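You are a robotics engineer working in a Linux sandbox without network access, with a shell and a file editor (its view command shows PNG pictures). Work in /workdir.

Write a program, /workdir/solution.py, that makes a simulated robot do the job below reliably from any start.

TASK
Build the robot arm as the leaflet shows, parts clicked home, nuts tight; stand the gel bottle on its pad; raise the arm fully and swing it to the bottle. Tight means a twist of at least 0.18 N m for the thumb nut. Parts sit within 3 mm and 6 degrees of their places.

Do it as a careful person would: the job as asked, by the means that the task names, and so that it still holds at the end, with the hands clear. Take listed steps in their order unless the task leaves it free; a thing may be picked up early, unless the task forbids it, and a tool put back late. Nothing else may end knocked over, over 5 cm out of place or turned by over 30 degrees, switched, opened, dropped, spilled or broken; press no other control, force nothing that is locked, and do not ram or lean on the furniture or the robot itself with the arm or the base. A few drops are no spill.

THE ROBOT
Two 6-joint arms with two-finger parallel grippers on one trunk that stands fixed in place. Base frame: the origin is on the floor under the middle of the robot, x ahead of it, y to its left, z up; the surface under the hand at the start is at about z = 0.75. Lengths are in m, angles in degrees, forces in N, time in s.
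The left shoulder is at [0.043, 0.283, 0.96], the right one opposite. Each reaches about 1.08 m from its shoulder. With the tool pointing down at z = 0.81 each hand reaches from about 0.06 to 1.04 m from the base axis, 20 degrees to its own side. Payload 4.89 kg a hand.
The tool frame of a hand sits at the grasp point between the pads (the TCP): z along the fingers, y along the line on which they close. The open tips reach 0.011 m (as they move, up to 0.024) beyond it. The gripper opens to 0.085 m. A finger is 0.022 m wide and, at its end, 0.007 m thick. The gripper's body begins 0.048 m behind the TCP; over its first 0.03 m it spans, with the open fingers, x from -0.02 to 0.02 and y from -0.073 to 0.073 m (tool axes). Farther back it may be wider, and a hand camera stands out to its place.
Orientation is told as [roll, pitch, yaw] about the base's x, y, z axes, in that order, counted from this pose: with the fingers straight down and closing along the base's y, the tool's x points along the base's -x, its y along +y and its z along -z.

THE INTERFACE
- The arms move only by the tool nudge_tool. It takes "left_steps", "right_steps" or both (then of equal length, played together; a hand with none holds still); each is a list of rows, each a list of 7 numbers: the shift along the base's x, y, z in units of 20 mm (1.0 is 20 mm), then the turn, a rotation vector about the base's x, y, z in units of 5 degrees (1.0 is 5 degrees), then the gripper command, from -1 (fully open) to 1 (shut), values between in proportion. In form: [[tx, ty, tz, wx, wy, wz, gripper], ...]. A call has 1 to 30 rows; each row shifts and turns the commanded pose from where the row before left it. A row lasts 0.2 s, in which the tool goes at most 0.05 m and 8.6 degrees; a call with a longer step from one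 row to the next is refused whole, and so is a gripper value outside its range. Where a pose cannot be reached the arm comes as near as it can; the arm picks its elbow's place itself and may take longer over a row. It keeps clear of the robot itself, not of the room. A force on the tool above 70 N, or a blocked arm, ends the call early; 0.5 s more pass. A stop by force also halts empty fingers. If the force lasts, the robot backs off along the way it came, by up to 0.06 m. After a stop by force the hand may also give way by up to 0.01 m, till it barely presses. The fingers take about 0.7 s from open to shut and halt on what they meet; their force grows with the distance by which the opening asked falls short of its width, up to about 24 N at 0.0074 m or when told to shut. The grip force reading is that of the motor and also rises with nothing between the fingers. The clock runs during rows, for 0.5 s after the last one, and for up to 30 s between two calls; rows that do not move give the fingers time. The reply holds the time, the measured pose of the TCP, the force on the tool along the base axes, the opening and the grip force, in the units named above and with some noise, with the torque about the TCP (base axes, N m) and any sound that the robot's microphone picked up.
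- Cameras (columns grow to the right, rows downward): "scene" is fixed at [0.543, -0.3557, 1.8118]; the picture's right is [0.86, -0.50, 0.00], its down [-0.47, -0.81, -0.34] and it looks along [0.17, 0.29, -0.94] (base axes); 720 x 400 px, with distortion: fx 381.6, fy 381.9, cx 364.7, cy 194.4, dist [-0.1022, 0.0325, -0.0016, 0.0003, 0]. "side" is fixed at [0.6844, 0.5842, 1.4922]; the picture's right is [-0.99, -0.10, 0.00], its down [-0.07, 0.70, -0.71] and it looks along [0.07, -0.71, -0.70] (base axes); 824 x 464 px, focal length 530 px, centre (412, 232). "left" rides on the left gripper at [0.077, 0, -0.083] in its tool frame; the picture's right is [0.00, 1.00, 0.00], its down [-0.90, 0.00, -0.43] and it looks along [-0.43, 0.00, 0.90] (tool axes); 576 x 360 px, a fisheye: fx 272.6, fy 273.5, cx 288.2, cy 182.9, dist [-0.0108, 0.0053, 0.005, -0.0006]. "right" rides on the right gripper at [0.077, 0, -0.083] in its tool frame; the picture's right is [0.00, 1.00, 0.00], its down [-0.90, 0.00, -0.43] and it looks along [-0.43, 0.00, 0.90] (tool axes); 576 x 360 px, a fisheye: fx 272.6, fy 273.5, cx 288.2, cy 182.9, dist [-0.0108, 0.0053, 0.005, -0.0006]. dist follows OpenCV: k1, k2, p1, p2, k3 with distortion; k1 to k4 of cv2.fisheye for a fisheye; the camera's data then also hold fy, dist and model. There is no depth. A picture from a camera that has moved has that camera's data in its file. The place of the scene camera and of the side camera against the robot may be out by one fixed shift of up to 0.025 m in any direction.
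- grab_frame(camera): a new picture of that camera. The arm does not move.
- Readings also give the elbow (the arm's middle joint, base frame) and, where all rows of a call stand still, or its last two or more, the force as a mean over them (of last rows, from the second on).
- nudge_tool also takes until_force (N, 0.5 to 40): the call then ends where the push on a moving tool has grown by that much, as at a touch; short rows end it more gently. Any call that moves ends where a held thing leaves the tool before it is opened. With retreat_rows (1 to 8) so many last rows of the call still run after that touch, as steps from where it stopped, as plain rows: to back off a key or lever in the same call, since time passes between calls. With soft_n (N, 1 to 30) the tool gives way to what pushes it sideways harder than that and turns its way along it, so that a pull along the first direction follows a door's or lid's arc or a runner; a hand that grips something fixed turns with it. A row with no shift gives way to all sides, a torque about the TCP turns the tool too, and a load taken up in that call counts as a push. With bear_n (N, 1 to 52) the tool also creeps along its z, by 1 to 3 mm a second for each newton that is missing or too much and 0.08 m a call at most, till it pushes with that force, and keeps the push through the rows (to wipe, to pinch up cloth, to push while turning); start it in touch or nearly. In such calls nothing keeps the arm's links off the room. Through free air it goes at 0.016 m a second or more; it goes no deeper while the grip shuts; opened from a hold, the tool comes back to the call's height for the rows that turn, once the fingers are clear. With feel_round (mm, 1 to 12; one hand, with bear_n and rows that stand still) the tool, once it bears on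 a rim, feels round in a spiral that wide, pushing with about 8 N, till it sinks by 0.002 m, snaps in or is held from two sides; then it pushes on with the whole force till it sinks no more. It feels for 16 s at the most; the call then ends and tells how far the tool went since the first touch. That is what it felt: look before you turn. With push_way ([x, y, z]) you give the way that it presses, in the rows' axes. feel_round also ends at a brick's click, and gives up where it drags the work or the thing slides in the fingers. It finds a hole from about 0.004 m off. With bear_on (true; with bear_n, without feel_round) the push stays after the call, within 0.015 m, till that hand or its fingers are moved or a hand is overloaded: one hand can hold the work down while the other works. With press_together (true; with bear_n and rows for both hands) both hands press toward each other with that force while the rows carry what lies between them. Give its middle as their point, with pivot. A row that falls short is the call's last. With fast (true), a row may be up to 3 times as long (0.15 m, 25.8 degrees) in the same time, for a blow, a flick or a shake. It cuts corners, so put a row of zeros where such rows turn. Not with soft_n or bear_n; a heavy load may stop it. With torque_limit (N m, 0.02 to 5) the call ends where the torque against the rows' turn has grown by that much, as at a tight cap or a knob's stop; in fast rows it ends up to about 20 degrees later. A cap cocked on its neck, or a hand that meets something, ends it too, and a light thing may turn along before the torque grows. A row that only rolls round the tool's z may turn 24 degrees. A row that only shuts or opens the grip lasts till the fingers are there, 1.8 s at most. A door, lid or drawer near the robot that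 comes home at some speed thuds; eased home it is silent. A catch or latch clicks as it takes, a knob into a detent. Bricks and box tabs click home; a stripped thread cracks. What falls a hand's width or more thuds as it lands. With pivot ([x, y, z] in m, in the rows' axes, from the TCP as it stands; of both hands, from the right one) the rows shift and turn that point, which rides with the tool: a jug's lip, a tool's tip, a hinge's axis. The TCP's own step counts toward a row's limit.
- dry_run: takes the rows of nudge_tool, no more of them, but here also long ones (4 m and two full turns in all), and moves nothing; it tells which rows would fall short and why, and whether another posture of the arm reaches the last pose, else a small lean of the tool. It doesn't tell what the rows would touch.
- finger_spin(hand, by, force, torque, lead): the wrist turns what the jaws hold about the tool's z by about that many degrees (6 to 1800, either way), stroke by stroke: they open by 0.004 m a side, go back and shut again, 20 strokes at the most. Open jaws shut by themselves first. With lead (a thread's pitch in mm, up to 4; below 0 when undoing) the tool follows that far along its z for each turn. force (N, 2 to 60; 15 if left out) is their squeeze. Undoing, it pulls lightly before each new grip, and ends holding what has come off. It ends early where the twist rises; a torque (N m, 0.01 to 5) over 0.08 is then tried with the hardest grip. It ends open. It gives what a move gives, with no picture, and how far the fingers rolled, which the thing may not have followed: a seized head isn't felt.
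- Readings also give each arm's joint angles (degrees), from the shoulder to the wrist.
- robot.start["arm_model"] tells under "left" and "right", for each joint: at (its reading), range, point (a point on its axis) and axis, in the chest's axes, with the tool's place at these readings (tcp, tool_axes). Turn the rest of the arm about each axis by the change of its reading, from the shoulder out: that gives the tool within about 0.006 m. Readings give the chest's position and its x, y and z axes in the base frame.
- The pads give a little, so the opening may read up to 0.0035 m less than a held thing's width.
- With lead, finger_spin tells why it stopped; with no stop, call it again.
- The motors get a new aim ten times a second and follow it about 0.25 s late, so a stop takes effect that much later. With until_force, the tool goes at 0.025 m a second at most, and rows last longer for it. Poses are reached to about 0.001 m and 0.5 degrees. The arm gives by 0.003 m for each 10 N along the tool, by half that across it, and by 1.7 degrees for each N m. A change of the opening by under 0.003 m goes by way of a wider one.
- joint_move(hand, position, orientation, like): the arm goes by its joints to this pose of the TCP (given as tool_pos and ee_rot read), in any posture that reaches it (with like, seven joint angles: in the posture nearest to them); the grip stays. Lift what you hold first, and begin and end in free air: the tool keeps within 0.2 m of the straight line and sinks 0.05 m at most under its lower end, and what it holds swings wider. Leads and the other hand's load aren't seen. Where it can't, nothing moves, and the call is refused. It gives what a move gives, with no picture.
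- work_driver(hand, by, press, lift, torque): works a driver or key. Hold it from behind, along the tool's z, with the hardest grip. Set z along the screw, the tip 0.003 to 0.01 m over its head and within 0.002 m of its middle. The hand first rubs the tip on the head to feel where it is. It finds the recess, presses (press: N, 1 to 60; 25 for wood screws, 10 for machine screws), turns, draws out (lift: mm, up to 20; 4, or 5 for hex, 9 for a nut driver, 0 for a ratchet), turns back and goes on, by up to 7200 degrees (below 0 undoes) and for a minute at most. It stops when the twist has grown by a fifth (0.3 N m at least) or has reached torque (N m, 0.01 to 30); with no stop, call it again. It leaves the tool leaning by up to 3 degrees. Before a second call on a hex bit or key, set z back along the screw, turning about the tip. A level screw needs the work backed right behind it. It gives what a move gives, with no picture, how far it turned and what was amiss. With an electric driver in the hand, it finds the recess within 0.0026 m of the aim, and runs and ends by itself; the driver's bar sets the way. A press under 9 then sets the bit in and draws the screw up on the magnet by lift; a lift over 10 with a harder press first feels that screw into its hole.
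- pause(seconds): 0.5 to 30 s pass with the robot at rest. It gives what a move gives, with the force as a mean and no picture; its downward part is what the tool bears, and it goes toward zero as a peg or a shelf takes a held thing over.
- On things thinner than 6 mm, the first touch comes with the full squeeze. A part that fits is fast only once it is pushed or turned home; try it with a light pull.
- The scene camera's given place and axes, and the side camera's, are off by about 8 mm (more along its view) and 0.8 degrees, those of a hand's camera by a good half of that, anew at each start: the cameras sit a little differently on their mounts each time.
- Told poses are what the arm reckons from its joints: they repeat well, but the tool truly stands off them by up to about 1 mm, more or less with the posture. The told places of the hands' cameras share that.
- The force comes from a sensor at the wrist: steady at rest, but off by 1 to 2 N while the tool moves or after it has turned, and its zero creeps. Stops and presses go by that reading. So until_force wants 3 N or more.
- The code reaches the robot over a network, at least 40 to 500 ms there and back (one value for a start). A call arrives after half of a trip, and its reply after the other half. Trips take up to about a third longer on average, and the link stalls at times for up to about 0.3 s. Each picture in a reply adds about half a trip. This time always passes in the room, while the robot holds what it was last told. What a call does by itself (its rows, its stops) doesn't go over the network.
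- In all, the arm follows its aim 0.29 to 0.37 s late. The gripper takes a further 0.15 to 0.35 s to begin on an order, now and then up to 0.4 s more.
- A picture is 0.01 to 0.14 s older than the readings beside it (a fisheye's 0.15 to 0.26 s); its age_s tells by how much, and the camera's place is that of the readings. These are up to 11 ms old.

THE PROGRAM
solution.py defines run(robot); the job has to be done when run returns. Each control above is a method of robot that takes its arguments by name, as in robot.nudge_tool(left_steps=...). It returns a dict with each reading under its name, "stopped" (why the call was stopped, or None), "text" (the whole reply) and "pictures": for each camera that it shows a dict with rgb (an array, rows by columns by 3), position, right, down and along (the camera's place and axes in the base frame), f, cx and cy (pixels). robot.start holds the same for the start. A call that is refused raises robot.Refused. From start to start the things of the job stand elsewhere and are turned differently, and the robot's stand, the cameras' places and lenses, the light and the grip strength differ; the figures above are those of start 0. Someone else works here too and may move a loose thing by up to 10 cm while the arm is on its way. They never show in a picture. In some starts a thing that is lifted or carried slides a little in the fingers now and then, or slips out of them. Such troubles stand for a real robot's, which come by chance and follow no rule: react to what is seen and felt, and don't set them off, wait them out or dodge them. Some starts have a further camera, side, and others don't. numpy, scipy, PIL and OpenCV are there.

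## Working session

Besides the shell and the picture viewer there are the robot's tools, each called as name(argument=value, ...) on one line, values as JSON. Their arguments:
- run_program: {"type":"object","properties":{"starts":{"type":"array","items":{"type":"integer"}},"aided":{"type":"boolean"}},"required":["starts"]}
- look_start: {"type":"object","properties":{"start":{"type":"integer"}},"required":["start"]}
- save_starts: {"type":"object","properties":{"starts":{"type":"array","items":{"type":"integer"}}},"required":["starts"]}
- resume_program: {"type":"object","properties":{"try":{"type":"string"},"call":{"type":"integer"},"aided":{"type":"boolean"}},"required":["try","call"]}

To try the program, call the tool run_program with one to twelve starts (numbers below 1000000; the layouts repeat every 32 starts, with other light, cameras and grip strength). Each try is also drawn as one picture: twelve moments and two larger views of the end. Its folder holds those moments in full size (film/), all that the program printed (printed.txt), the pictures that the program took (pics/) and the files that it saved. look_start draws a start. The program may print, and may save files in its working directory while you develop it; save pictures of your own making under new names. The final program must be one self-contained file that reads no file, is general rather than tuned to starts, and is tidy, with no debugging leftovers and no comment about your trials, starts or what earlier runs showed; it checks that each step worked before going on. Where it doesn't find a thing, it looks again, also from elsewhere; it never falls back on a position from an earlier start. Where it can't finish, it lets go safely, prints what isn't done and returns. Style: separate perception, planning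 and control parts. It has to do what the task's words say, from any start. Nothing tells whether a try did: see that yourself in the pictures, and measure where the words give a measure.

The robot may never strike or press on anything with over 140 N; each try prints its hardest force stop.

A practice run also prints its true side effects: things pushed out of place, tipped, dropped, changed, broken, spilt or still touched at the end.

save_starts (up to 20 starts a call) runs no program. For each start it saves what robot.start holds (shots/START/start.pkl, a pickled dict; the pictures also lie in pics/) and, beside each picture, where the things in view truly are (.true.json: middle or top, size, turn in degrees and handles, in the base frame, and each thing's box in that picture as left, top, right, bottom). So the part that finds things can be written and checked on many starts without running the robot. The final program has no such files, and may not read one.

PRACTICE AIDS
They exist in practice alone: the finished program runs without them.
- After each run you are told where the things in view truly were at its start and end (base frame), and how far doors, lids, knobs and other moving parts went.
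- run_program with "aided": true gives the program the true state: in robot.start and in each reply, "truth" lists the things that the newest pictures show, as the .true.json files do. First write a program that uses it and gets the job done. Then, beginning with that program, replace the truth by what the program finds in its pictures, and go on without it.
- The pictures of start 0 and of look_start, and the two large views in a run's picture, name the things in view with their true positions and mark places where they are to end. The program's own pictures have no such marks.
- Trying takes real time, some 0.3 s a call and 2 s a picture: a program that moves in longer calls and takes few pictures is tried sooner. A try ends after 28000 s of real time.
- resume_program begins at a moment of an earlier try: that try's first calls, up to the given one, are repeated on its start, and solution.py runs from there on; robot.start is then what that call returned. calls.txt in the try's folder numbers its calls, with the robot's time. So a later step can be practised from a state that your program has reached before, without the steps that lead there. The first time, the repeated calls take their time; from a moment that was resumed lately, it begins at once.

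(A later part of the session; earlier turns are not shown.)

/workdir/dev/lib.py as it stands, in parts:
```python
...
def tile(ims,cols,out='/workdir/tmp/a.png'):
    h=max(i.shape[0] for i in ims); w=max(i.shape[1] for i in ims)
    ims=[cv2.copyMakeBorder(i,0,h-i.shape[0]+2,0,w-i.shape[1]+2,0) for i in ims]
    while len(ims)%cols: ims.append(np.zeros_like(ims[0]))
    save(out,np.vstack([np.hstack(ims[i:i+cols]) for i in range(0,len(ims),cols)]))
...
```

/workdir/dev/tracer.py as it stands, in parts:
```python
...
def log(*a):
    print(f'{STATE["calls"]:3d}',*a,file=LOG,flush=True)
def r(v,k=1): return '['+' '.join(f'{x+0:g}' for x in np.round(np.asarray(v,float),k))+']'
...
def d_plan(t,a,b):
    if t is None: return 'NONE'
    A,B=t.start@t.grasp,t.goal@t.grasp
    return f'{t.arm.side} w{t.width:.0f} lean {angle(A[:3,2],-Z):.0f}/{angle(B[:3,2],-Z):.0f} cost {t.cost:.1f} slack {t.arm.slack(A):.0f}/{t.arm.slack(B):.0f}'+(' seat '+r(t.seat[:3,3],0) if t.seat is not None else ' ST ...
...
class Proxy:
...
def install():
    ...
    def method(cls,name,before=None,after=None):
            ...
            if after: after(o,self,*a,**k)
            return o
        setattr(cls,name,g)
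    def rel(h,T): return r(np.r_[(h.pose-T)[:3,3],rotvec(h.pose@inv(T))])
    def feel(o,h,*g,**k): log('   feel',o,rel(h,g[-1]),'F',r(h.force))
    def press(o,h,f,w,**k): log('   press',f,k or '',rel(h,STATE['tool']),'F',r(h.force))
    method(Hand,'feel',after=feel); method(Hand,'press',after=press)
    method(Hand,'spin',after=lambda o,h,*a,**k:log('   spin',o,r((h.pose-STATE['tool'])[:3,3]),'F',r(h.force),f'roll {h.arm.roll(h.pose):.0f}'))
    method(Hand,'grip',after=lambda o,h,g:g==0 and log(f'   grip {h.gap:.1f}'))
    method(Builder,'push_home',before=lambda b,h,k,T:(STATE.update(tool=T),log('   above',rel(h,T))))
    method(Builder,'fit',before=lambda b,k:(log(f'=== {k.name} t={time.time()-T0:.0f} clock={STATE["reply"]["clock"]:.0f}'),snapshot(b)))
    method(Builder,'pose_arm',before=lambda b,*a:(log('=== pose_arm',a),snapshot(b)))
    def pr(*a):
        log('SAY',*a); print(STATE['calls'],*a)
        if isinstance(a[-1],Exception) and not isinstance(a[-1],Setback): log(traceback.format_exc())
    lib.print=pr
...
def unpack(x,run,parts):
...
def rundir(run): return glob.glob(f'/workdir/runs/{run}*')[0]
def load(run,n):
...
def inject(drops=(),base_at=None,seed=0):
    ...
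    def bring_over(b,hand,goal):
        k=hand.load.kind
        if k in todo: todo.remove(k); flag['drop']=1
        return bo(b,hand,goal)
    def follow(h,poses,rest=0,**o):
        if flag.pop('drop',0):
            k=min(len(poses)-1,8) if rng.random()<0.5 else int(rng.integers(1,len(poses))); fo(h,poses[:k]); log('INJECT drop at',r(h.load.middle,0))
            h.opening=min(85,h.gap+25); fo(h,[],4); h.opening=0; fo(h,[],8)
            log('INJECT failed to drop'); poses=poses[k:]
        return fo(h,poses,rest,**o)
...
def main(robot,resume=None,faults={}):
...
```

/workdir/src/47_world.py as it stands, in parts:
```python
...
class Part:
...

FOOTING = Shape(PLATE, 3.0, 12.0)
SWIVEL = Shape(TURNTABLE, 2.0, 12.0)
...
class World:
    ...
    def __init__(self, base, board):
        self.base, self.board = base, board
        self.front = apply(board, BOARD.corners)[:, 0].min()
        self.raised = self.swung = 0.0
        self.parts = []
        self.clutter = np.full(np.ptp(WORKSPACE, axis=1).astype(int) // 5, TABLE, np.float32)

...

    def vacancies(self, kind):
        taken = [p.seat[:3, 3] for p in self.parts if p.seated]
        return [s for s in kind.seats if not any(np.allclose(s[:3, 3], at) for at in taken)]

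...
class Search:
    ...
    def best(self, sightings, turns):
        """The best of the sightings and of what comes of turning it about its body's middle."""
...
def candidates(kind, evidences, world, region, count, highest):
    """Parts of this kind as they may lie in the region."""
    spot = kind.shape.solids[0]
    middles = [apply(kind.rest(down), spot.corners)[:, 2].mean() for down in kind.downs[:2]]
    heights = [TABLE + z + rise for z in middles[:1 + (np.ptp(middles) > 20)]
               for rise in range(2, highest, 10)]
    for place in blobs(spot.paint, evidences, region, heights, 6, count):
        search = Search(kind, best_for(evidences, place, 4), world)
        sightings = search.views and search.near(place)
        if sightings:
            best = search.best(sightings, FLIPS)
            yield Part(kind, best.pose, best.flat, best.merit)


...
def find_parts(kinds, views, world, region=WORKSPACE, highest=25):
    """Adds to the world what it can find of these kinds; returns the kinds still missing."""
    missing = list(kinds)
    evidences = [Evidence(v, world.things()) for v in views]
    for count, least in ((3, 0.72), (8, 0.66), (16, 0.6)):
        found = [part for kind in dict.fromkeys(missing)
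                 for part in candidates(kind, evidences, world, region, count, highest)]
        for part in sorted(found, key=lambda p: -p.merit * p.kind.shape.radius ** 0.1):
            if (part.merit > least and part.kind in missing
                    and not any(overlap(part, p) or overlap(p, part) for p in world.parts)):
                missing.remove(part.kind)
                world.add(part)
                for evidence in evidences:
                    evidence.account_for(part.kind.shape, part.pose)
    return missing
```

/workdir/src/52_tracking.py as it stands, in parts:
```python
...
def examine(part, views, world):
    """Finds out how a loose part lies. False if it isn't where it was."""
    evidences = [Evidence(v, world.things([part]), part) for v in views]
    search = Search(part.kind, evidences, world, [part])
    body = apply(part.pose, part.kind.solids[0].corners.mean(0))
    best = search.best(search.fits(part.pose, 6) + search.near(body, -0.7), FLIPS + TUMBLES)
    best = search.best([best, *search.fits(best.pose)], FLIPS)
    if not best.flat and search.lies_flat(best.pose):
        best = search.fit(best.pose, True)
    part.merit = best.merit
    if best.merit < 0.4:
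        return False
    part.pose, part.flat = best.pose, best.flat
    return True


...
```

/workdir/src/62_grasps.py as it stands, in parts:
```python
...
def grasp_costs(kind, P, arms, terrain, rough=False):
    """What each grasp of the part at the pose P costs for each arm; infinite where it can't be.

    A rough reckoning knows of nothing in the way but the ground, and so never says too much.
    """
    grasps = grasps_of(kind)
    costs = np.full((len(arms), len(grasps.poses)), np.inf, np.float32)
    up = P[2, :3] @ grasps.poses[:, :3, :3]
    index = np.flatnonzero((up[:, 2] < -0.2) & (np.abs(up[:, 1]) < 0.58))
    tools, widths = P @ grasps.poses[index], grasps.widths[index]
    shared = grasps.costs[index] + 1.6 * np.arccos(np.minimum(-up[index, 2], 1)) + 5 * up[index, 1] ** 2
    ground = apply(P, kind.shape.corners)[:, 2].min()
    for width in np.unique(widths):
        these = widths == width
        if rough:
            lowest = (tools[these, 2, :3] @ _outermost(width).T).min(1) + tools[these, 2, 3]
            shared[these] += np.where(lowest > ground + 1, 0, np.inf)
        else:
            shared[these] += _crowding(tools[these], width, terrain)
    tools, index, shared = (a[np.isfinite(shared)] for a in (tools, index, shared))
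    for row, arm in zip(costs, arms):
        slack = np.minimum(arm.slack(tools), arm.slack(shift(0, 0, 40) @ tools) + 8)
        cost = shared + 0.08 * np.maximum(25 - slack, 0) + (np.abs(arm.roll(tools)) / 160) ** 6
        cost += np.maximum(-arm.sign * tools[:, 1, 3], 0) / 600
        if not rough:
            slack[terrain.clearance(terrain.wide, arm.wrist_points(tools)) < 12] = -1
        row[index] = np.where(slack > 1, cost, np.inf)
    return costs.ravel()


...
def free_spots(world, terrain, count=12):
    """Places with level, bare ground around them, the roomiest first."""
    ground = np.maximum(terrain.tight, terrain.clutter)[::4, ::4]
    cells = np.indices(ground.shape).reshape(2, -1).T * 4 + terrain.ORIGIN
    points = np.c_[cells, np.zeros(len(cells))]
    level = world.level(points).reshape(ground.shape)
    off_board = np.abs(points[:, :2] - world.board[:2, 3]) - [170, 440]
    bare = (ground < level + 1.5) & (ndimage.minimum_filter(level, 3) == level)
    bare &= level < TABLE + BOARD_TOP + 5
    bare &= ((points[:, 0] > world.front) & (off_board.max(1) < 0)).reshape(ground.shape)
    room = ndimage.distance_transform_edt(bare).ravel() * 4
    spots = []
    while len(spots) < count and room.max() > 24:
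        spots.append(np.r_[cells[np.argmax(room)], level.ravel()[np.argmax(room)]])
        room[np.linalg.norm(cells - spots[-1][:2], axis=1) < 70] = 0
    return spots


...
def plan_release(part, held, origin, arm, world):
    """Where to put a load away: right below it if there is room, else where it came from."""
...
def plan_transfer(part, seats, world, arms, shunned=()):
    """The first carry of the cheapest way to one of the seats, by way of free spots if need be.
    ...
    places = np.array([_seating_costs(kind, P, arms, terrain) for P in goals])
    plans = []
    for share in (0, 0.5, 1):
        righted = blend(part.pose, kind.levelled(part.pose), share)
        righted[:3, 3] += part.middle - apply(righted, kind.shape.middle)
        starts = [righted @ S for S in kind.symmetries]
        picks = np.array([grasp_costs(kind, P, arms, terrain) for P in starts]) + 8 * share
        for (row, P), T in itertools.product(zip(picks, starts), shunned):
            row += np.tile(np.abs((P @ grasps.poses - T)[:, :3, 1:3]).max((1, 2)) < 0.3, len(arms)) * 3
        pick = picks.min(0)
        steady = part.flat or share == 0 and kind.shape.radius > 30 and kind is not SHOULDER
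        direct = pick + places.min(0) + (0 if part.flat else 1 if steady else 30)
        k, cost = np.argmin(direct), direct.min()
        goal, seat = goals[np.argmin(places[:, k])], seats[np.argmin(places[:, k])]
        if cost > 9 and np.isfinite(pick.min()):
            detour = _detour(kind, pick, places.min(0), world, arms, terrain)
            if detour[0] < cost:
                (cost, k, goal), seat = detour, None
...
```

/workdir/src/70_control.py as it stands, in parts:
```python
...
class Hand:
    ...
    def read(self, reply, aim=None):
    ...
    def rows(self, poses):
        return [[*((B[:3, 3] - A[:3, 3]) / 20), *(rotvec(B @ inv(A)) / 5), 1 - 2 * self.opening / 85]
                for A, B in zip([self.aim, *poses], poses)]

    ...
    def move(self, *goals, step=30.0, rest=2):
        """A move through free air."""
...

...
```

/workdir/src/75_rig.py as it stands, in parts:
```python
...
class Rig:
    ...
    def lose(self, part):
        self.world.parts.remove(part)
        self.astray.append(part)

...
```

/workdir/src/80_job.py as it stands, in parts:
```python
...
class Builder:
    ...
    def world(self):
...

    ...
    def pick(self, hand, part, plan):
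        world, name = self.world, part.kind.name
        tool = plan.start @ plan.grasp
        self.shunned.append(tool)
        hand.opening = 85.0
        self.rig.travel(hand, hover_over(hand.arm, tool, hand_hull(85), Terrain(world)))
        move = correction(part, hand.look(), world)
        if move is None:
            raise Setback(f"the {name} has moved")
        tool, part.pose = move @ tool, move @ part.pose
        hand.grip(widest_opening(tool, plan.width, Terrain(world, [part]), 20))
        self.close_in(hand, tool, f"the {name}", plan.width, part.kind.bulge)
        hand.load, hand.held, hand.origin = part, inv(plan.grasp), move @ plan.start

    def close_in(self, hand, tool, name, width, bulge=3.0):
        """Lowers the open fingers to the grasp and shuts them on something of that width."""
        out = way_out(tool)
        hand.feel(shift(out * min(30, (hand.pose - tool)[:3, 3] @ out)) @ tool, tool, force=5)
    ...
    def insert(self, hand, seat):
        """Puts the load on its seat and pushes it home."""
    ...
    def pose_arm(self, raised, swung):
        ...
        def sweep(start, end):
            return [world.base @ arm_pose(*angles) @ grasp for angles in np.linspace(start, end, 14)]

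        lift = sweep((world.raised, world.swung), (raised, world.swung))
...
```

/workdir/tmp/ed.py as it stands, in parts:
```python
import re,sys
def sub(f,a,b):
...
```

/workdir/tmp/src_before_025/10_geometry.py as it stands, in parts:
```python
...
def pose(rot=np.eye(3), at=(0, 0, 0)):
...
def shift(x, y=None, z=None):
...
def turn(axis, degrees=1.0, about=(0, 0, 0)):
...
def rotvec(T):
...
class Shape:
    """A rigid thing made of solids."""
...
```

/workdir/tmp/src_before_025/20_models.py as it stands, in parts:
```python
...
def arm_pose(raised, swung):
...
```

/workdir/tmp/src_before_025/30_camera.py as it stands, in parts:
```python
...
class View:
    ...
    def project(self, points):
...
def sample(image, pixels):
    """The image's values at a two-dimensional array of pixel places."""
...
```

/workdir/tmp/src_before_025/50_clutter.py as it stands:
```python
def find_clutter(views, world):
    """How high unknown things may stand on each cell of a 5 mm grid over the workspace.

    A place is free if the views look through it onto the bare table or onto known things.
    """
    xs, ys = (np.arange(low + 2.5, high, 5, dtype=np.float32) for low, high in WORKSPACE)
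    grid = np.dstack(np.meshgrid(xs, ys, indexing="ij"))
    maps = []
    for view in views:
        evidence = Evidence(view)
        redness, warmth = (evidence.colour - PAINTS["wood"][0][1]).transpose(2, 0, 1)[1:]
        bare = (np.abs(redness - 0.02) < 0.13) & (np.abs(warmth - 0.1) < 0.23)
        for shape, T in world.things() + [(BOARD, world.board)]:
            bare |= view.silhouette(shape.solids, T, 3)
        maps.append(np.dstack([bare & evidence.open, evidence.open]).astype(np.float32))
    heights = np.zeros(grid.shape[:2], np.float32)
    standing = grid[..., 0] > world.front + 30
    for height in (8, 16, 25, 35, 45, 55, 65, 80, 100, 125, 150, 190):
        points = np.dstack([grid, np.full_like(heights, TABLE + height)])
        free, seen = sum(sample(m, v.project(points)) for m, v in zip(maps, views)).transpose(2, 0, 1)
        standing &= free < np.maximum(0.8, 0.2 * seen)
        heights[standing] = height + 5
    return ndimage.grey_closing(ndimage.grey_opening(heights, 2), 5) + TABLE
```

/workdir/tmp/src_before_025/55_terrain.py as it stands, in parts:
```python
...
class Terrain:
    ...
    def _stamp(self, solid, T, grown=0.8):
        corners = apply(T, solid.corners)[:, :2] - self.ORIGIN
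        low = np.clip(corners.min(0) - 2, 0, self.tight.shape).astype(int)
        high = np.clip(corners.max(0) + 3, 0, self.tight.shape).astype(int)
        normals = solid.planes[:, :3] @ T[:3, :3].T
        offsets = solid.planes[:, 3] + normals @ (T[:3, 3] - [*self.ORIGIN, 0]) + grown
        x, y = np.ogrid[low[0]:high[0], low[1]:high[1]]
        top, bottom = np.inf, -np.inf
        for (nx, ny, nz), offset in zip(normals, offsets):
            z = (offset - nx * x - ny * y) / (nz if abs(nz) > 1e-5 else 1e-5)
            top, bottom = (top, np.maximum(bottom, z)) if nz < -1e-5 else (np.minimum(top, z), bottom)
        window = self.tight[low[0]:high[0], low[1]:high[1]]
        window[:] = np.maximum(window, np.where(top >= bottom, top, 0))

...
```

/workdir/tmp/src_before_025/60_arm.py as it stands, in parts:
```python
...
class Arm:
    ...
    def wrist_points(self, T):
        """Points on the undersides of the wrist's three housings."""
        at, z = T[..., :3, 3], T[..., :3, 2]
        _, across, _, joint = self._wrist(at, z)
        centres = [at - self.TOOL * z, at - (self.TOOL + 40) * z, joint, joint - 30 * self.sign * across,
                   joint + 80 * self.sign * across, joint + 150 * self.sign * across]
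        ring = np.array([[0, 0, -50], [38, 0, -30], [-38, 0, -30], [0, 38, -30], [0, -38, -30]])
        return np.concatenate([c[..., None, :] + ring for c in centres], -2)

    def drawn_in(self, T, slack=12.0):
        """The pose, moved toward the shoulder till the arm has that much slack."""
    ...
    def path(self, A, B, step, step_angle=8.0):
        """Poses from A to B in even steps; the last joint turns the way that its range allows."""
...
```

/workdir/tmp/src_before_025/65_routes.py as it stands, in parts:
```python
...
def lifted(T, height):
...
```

View /workdir/tmp/a.png

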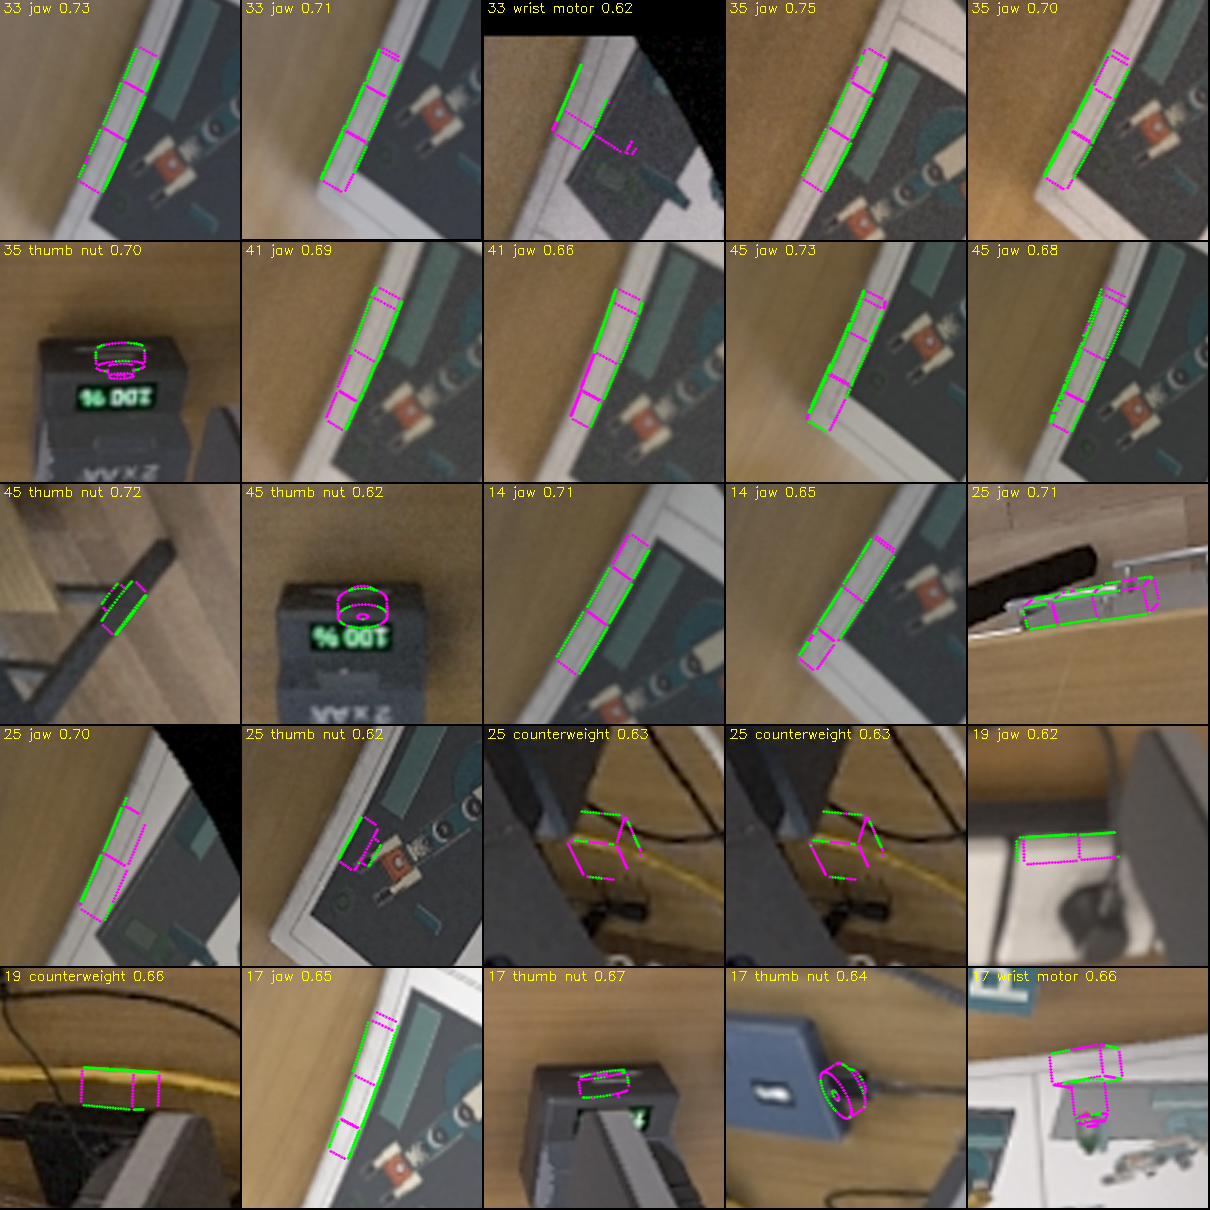

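```bash
cd /workdir; grep -h "examine True" runs/02[34]*/log.txt | sed 's/.*True //' | awk '{k=$1; for(i=1;i<=NF;i++) if($i=="merit") print $(i+1),k,$2}' | sort -n | head -12 | tr '\n' ';'; echo; grep -h "examine False" runs/02[2-4]*/log.txt | cut -c1-130; export OMP_NUM_THREADS=1; cat > tmp/t5.py <<'E'
import sys; sys.path.insert(0,'/workdir/dev')
from tracer import *
P=[]
for d in sorted(glob.glob('runs/02[2-4]*')):
    f=sorted(glob.glob(d+'/rec/state*.pkl'),key=lambda f:int(f.split('state')[1][:-4]))[0]
    w=unpack(pickle.load(open(f,'rb'))['world'],None,{})
    m=np.array([p.middle for p in w.parts]); q=m-w.board[:3,3]
    print(d[5:],r(w.board[:2,3],0),'rel',r(q.min(0)[:2],0),r(q.max(0)[:2],0),'abs',r(m.min(0)[:2],0),r(m.max(0)[:2],0))
E
python tmp/t5.py
```

```text
0.56 wrist motor;0.63 gel bottle;0.64 counterweight [760;0.65 thumb nut;0.66 wrist motor;0.67 gel bottle;0.67 gel bottle;0.68 gel bottle;0.69 counterweight [675;0.69 forearm [626;0.69 gel bottle;0.69 gripper block;
347 #143 examine False gel bottle [806 -269 824] yaw 90 tilt 0 flat moved 0.0 merit 0.16 
103 #39 examine False counterweight [623 208 769] yaw -166 tilt 0 flat moved 0.0 merit -0.38 
101 #39 examine False counterweight [626 -169 770] yaw -11 tilt 0 flat moved 0.0 merit -0.39 
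318 #148 examine False gel bottle [564 -427 807] yaw 41 tilt 1 flat moved 0.0 merit 0.14 
427 #156 examine False gel bottle [1074 390 942] yaw 11 tilt 82 moved 0.0 merit -0.35 
350 #134 examine False gripper block [748 42 772] yaw -177 tilt 0 flat moved 0.0 merit 0.32 
022_start0 [823 -89] rel [-168 -431] [98 327] abs [655 -520] [921 238]
022_start10 [823 -40] rel [-149 -346] [159 315] abs [673 -385] [982 276]
022_start21 [821 -40] rel [-162 -323] [146 314] abs [659 -363] [967 273]
022_start27 [721 6] rel [-146 -336] [186 344] abs [576 -329] [907 350]
022_start31 [823 -41] rel [-172 -346] [158 318] abs [651 -386] [981 277]
022_start8 [620 -104] rel [-169 -357] [113 327] abs [450 -461] [733 223]
023_start14 [822 -89] rel [-169 -350] [163 343] abs [652 -439] [984 254]
023_start17 [772 -40] rel [-173 -410] [162 319] abs [599 -450] [934 280]
023_start19 [622 -41] rel [-145 -348] [140 363] abs [476 -389] [762 322]
023_start25 [735 -146] rel [-173 -335] [52 334] abs [562 -481] [787 188]
023_start27 [721 7] rel [-146 -336] [186 344] abs [576 -329] [907 350]
023_start8 [620 -105] rel [-169 -356] [113 327] abs [450 -461] [733 223]
024_start33 [722 -40] rel [-146 -437] [146 317] abs [576 -476] [868 277]
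024_start34 [664 -98] rel [-156 -330] [117 344] abs [508 -428] [782 246]
024_start35 [772 -90] rel [-167 -374] [153 313] abs [605 -464] [925 223]
024_start38 [722 -140] rel [-169 -420] [115 309] abs [553 -561] [837 169]
024_start41 [772 -90] rel [-167 -428] [154 336] abs [605 -518] [927 246]
024_start45 [723 -190] rel [-148 -343] [125 325] abs [575 -533] [849 135]
```

```bash
cd /workdir; cat > tmp/e2.py <<'E'
import sys; sys.path.insert(0,'/workdir/tmp')
from ed import *
sub('47','''        self.parts = []
''','''        self.parts, self.missed = [], []
''')
sub('47','''    def vacancies(self, kind):''','''    def remove(self, part):
        self.parts.remove(part)
        self.missed.append(part)

    def beyond_bench(self, points):
        """How far points lie outside the stretch of table on which the kit is laid out."""
        outside = np.abs(points - self.board[:3, 3])[..., :2] - BENCH
        return np.linalg.norm(np.maximum(outside, 0), axis=-1)

    def suspicion(self, part):
        """What speaks against a find: it is far off, or its place has proved empty more than once."""
        misses = sum(p.kind is part.kind and np.linalg.norm(p.middle - part.middle) < 25
                     for p in self.missed)
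        return min(0.0015 * self.beyond_bench(part.middle), 0.2) + 0.1 * max(misses - 1, 0)

    def vacancies(self, kind):''')
sub('47','''FOOTING = Shape(''','''BENCH = (170, 440)
FOOTING = Shape(''')
sub('47','''            yield Part(kind, best.pose, best.flat, best.merit)
''','''            part = Part(kind, best.pose, best.flat)
            part.merit = best.merit - world.suspicion(part)
            yield part
''')
sub('47','(16, 0.6))','(16, 0.55))')
sub('52','best.merit < 0.4:','best.merit < 0.45:')
sub('62','''    off_board = np.abs(points[:, :2] - world.board[:2, 3]) - [170, 440]
''','')
sub('62','(off_board.max(1) < 0)','(world.beyond_bench(points) == 0)')
sub('75','self.world.parts.remove(part)','self.world.remove(part)')
sub('80','''        self.close_in(hand, tool, f"the {name}", plan.width, part.kind.bulge)
''','''        try:
            self.close_in(hand, tool, f"the {name}", plan.width, part.kind.bulge)
        finally:
            if hand.gap < 3:
                self.rig.lose(part)
''')
E
python tmp/e2.py; export OMP_NUM_THREADS=1; cat > tmp/t6.py <<'E'
import sys; sys.path.insert(0,'/workdir/dev')
from tracer import *
for run in sys.argv[1:]:
    a=load(run,1); t=time.time(); miss=find_parts(*a); w=a[2]
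    f=sorted(glob.glob(rundir(run)+'/rec/state*.pkl'),key=lambda f:int(f.split('state')[1][:-4]))[0]
    old=unpack(pickle.load(open(f,'rb'))['world'],None,{})
    d=[min(np.linalg.norm(p.middle-q.middle) for q in old.parts if q.kind is p.kind) for p in w.parts]
    print(run,len(miss),f'{max(d):.1f} minmerit {min(p.merit for p in w.parts):.2f} {time.time()-t:.0f}s',flush=True)
E
(python tmp/t6.py 023_start8 023_start27 023_start14 023_start25 023_start19 023_start17 022_start0 022_start10 > tmp/o1.txt 2>&1 &); python tmp/t6.py 024_start33 024_start34 024_start35 024_start38 024_start41 024_start45 022_start21 022_start31; sleep 10; cat tmp/o1.txt
```

```text
024_start33 0 0.0 minmerit 0.79 31s
024_start34 0 0.0 minmerit 0.77 29s
024_start35 0 0.0 minmerit 0.82 25s
024_start38 0 0.0 minmerit 0.68 40s
024_start41 0 0.0 minmerit 0.74 29s
024_start45 0 0.0 minmerit 0.77 29s
023_start8 0 0.1 minmerit 0.73 28s
023_start27 0 0.6 minmerit 0.71 35s
023_start14 0 0.2 minmerit 0.76 28s
023_start25 0 0.2 minmerit 0.73 34s
023_start19 0 0.2 minmerit 0.69 29s
023_start17 0 0.2 minmerit 0.85 27s
Traceback (most recent call last):
  File "/workdir/tmp/t6.py", line 4, in <module>
    a=load(run,1); t=time.time(); miss=find_parts(*a); w=a[2]
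                                       ~~~~~~~~~~^^^^
  File "/workdir/src/47_world.py", line 241, in find_parts
    world.add(part)
    ~~~~~~~~~^^^^^^
  File "/workdir/src/47_world.py", line 73, in add
    cells = np.indices(self.clutter.shape).reshape(2, -1).T * 5 + np.array(WORKSPACE)[:, 0]
                       ^^^^^^^^^^^^^^^^^^
AttributeError: 'NoneType' object has no attribute 'shape'
Traceback (most recent call last):
  File "/workdir/tmp/t6.py", line 4, in <module>
    a=load(run,1); t=time.time(); miss=find_parts(*a); w=a[2]
                                       ~~~~~~~~~~^^^^
  File "/workdir/src/47_world.py", line 241, in find_parts
    world.add(part)
    ~~~~~~~~~^^^^^^
  File "/workdir/src/47_world.py", line 73, in add
    cells = np.indices(self.clutter.shape).reshape(2, -1).T * 5 + np.array(WORKSPACE)[:, 0]
                       ^^^^^^^^^^^^^^^^^^
AttributeError: 'NoneType' object has no attribute 'shape'
```

```bash
cd /workdir; ls runs/024_start34/rec | grep state | tr '\n' ' '; cat > solution.py <<'E'
import os; os.environ['OMP_NUM_THREADS']='1'
import sys; sys.path.insert(0,'/workdir/dev')
import tracer
def run(robot): tracer.main(robot,resume=('024_start34',297))
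E
```

```text
state107.pkl state126.pkl state149.pkl state170.pkl state185.pkl state206.pkl state225.pkl state241.pkl state261.pkl state279.pkl state297.pkl state314.pkl state32.pkl state358.pkl state390.pkl state466.pkl state498.pkl state51.pkl state530.pkl state562.pkl state594.pkl state626.pkl state658.pkl state690.pkl state71.pkl state722.pkl state754.pkl state89.pkl 
```

resume_program(try="024_start34", call=297)

```text
start 34: the program ran to its end; ended at 1107 s after 45 calls; force stops 0; side effects: none; picture: runs/026_start34/film.png
truly, at the start (base frame, m): arm base middle [0.711, -0.198, 0.796], turned -91.0 degrees; teal forearm middle [0.537, -0.256, 0.774], turned -59.0 degrees; hand gel bottle middle [0.563, -0.427, 0.794], turned -145.0 degrees; blue cell middle [0.689, 0.08, 0.769], turned 175.0 degrees; blue cell middle [0.561, 0.039, 0.769], turned -91.0 degrees; battery cover middle [0.782, 0.086, 0.773], turned -91.0 degrees; orange shoulder motor middle [0.686, 0.165, 0.797], turned 64.0 degrees; brass counterweight middle [0.522, -0.046, 0.769], turned 61.0 degrees; thumb nut middle [0.637, 0.148, 0.767], turned -91.0 degrees; thumb nut middle [0.508, 0.051, 0.761], turned -146.0 degrees; cream wrist motor middle [0.54, 0.198, 0.774], turned 128.0 degrees; orange gripper block middle [0.705, 0.023, 0.77], turned 100.0 degrees; jaw middle [0.677, 0.246, 0.756], turned 169.0 degrees; jaw middle [0.617, 0.076, 0.766], turned -88.0 degrees; blue press top middle [0.563, -0.427, 0.85], turned to 0.0 degrees (shut 0.0, open 20.0); gel bottle cap middle [0.563, -0.427, 0.836], turned -145.0 degrees
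truly, at the end (base frame, m): arm base middle [0.711, -0.198, 0.796], turned -91.0 degrees; teal forearm middle [0.706, -0.193, 0.888], turned -114.0 degrees; hand gel bottle middle [0.644, -0.325, 0.816], turned 89.0 degrees; blue cell middle [0.647, -0.081, 0.786], turned -90.0 degrees; blue cell middle [0.646, -0.155, 0.785], turned -91.0 degrees; battery cover middle [0.647, -0.118, 0.786], turned -91.0 degrees; orange shoulder motor middle [0.785, -0.116, 0.82], turned 66.0 degrees; brass counterweight middle [0.768, -0.059, 0.818], turned 65.0 degrees; thumb nut middle [0.713, -0.178, 0.89], turned 177.0 degrees; thumb nut middle [0.733, -0.135, 0.868], turned -169.0 degrees; cream wrist motor middle [0.701, -0.206, 0.917], turned -115.0 degrees; orange gripper block middle [0.684, -0.245, 0.927], turned 66.0 degrees; jaw middle [0.657, -0.249, 0.945], turned -114.0 degrees; jaw middle [0.698, -0.268, 0.944], turned -114.0 degrees; blue press top middle [0.644, -0.325, 0.872], turned to 0.0 degrees (shut 0.0, open 20.0); gel bottle cap middle [0.644, -0.325, 0.858], turned 89.0 degrees
truly, parts that move: blue press top turns from 0 (shut) to 20 (open) degrees: 0 at the start, 0 to 0 on the way, 0 at the end; upper arm turns from 0 (shut) to 25 (open) degrees: -0 at the start, -0 to 25 on the way, 24.8 at the end; battery tester lid turns from 0 (shut) to 125 (open) degrees: -0 at the start, -0 to -0 on the way, -0 at the end; test button slides from 0 (shut) to 2 (open) mm: -0 at the start, -0 to -0 on the way, -0 at the end; arm turntable turns from 0 (shut) to 24 (open) degrees: -0 at the start, -0 to 24 on the way, 24 at the end
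342 The arm is built, raised and swung.
```

```bash
cd /workdir; cut -c1-200 runs/026_start34/log.txt; sed -n 303,335p runs/026_start34/calls.txt | tr '\n' ';'
```

```text
  0 cwd /workdir/runs/026_start34 [0.7263, -0.2943, 0.9018]
297 === gel bottle t=1068 clock=1002
297 #1 plan_transfer right w25 lean 0/0 cost 0.3 slack 417/323 seat [128 -64 12] 
301 #2 examine True gel bottle [564 -428 801] yaw -144 tilt 0 flat moved 0.1 merit 0.69 
301 #3 vanished [] 
301 #4 plan_transfer right w25 lean 0/0 cost 0.3 slack 417/323 seat [128 -64 12] 
303 #5 correction [-0.7 0.7 0.1 0 0 -0.7] merit 0.72 
305    feel False [-0.5 0.1 0.1 0.3 -0.1 0] F [-0.6 0.6 0]
306    grip 24.3
317    feel True [0.2 0.1 6.4 -0.4 -0.5 0.4] F [0.5 0.9 0.7]
319 #6 fit_held [-0.4 -0.2 0 -0.1 -0.3 0] merit 0.45 
319 #7 track_base True [0.3 0.1 -0.4 0] joints 0.1 -0.7 
319 #8 sight_seat [0 0 0 0 0 0] 
320    above [0.2 0.2 27.2 0.1 0.2 -0.1]
321    feel True [0.6 0.1 21.2 0.1 0.1 -0.1] F [-0.1 0.5 0.7]
325 #9 track_base True [0.1 0.1 -0.3 0] joints 0.2 -0.7 
325 #10 misfit 1.8 
325 === pose_arm (25.0, 24.0)
329 #12 track_base True [-0.5 -0.1 0.2 -0.1] joints 0.2 -0.5 
329 #13 track_base True [0 0 0 0] joints 0.1 -0.5 
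329 #11 read_joints True [-0.5 -0.1 0.3 -0.1] joints 0.1 -0.5 
329 #14 vanished [] 
331    feel False [0 0.2 0.3 0.2 -0.1 0] F [-0.2 -0.2 0.5]
332    grip 28.2
333    !  heard: click
337 === pose_arm (25.0, 24.0)
341 #16 track_base True [0.2 0 0.3 0] joints 25.1 23.5 
341 #17 track_base True [0 0 0 0] joints 25.0 23.5 
341 #15 read_joints True [0.2 0 0.3 0] joints 25.0 23.5 
341 #18 vanished [] 
342 SAY The arm is built, raised and swung.
342 END t=1188 cpu=10 mem=181
303 1019.3 s grab_frame;304 1021.5 s nudge_tool;305 1024.1 s nudge_tool;306 1026.0 s nudge_tool;307 1027.3 s nudge_tool;308 1028.9 s nudge_tool;309 1030.3 s nudge_tool;310 1031.8 s nudge_tool;311 1033.2 s nudge_tool;312 1034.5 s nudge_tool;313 1036.0 s nudge_tool;314 1037.4 s nudge_tool;315 1038.8 s nudge_tool;316 1040.2 s nudge_tool;317 1041.4 s nudge_tool;318 1043.0 s nudge_tool;319 1043.1 s grab_frame;320 1045.2 s nudge_tool;321 1046.7 s nudge_tool;322 1048.6 s nudge_tool;323 1050.4 s nudge_tool;324 1052.4 s nudge_tool;325 1052.5 s grab_frame;326 1056.8 s nudge_tool;327 1056.9 s grab_frame;328 1061.8 s nudge_tool;329 1061.9 s grab_frame;330 1067.8 s nudge_tool;331 1070.4 s nudge_tool;332 1072.3 s nudge_tool;333 1078.9 s nudge_tool;334 1080.4 s nudge_tool;335 1087.0 s nudge_tool;
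```

```bash
cd /workdir; cat > tmp/e3.py <<'E'
import sys; sys.path.insert(0,'/workdir/tmp')
from ed import *
sub('47','"""What speaks against a find: it is far off, or its place has proved empty more than once."""','"""What speaks against a find: it is far off, or its place has often proved empty."""')
sub('50','''        free, seen = sum(sample(m, v.project(points)) for m, v in zip(maps, views)).transpose(2, 0, 1)
''','''        free, seen = cv2.split(sum(sample(m, v.project(points)) for m, v in zip(maps, views)))
''')
sub('55','''            top, bottom = (top, np.maximum(bottom, z)) if nz < -1e-5 else (np.minimum(top, z), bottom)
''','''            if nz < -1e-5:
                bottom = np.maximum(bottom, z)
            else:
                top = np.minimum(top, z)
''')
sub('60','''        centres = [at - self.TOOL * z, at - (self.TOOL + 40) * z, joint, joint - 30 * self.sign * across,
                   joint + 80 * self.sign * across, joint + 150 * self.sign * across]
''','''        centres = [at - self.TOOL * z, at - (self.TOOL + 40) * z]
        centres += [joint + aside * self.sign * across for aside in (-30, 0, 80, 150)]
''')
sub('62','''    shared = grasps.costs[index] + 1.6 * np.arccos(np.minimum(-up[index, 2], 1)) + 5 * up[index, 1] ** 2
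''','''    lean = np.arccos(np.minimum(-up[index, 2], 1))
    shared = grasps.costs[index] + 1.6 * lean + 5 * up[index, 1] ** 2
''')
sub('62','''            row += np.tile(np.abs((P @ grasps.poses - T)[:, :3, 1:3]).max((1, 2)) < 0.3, len(arms)) * 3
''','''            alike = np.abs((P @ grasps.poses - T)[:, :3, 1:3]).max((1, 2)) < 0.3
            row += 3 * np.tile(alike, len(arms))
''')
sub('70','''        return [[*((B[:3, 3] - A[:3, 3]) / 20), *(rotvec(B @ inv(A)) / 5), 1 - 2 * self.opening / 85]
''','''        grip = 1 - 2 * self.opening / 85
        return [[*((B[:3, 3] - A[:3, 3]) / 20), *(rotvec(B @ inv(A)) / 5), grip]
''')
sub('80','''            return [world.base @ arm_pose(*angles) @ grasp for angles in np.linspace(start, end, 14)]
''','''            return [world.base @ arm_pose(*at) @ grasp for at in np.linspace(start, end, 14)]
''')
E
python tmp/e3.py; cat src/*.py | awk 'length>100{print NR": "length" "$0}'; python - <<'E'
s=open('/workdir/dev/tracer.py').read()
s=s.replace("""        if k in todo: todo.remove(k); flag['drop']=1
""","""        if k in todo and k is BOTTLE:
            todo.remove(k); hand.move(hand.arm.drawn_in(lifted(hand.pose,45)@turn(Y,35)),step=8); log('INJECT topple at',r(hand.load.middle,0))
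            hand.opening=70; fo(hand,[],4); hand.opening=0; fo(hand,[],8)
        if k in todo: todo.remove(k); flag['drop']=1
""").replace("int(rng.integers(1,len(poses)))","int(rng.integers(1,max(len(poses),2)))")
s=s.replace("""    method(Hand,'grip',""","""    method(Hand,'carry',after=lambda o,h,*g:log(f'   carried gap {h.gap:.1f}'))
    method(Hand,'grip',""")
open('/workdir/dev/tracer.py','w').write(s)
E
cat > solution.py <<'E'
import os; os.environ['OMP_NUM_THREADS']='1'
import sys; sys.path.insert(0,'/workdir/dev')
import tracer
def run(robot): tracer.main(robot,faults={35:dict(drops=['CELL','WEIGHT','FOREARM','BLOCK','JAW','BOTTLE'],seed=1)})
E
cp solution.py tmp/wrapper.py; OMP_NUM_THREADS=1 python tmp/t6.py 024_start34; OMP_NUM_THREADS=1 python - <<'E'
import sys; sys.path.insert(0,'/workdir/dev')
from tracer import *
a=load('024_start34',1); find_parts(*a); c=find_clutter(a[1],a[2]); print((c>751).mean())
a=load('024_start34',141); t=plan_transfer(*a); print(d_plan(t,0,0))
p,seats,w,arms=a[:4]; o=p.pose.copy()
for d in([0,0,40],[40,50,40],[70,100,50],[100,200,150]):
    p.pose=shift(d)@o; R=plan_release(p,inv(t.grasp),o,t.arm,w); print(d,R is o,r(R[:3,3]))
E
```

```text
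024_start34 0 0.0 minmerit 0.77 60s
0.12880824372759855
right w25 lean 0/0 cost 0.3 slack 417/323 seat [128 -64 12]
[0, 0, 40] False [563.5 -427.7 750]
[40, 50, 40] True [563.5 -427.7 750.1]
[70, 100, 50] True [563.5 -427.7 750.1]
[100, 200, 150] False [663.5 -227.7 772.7]
```

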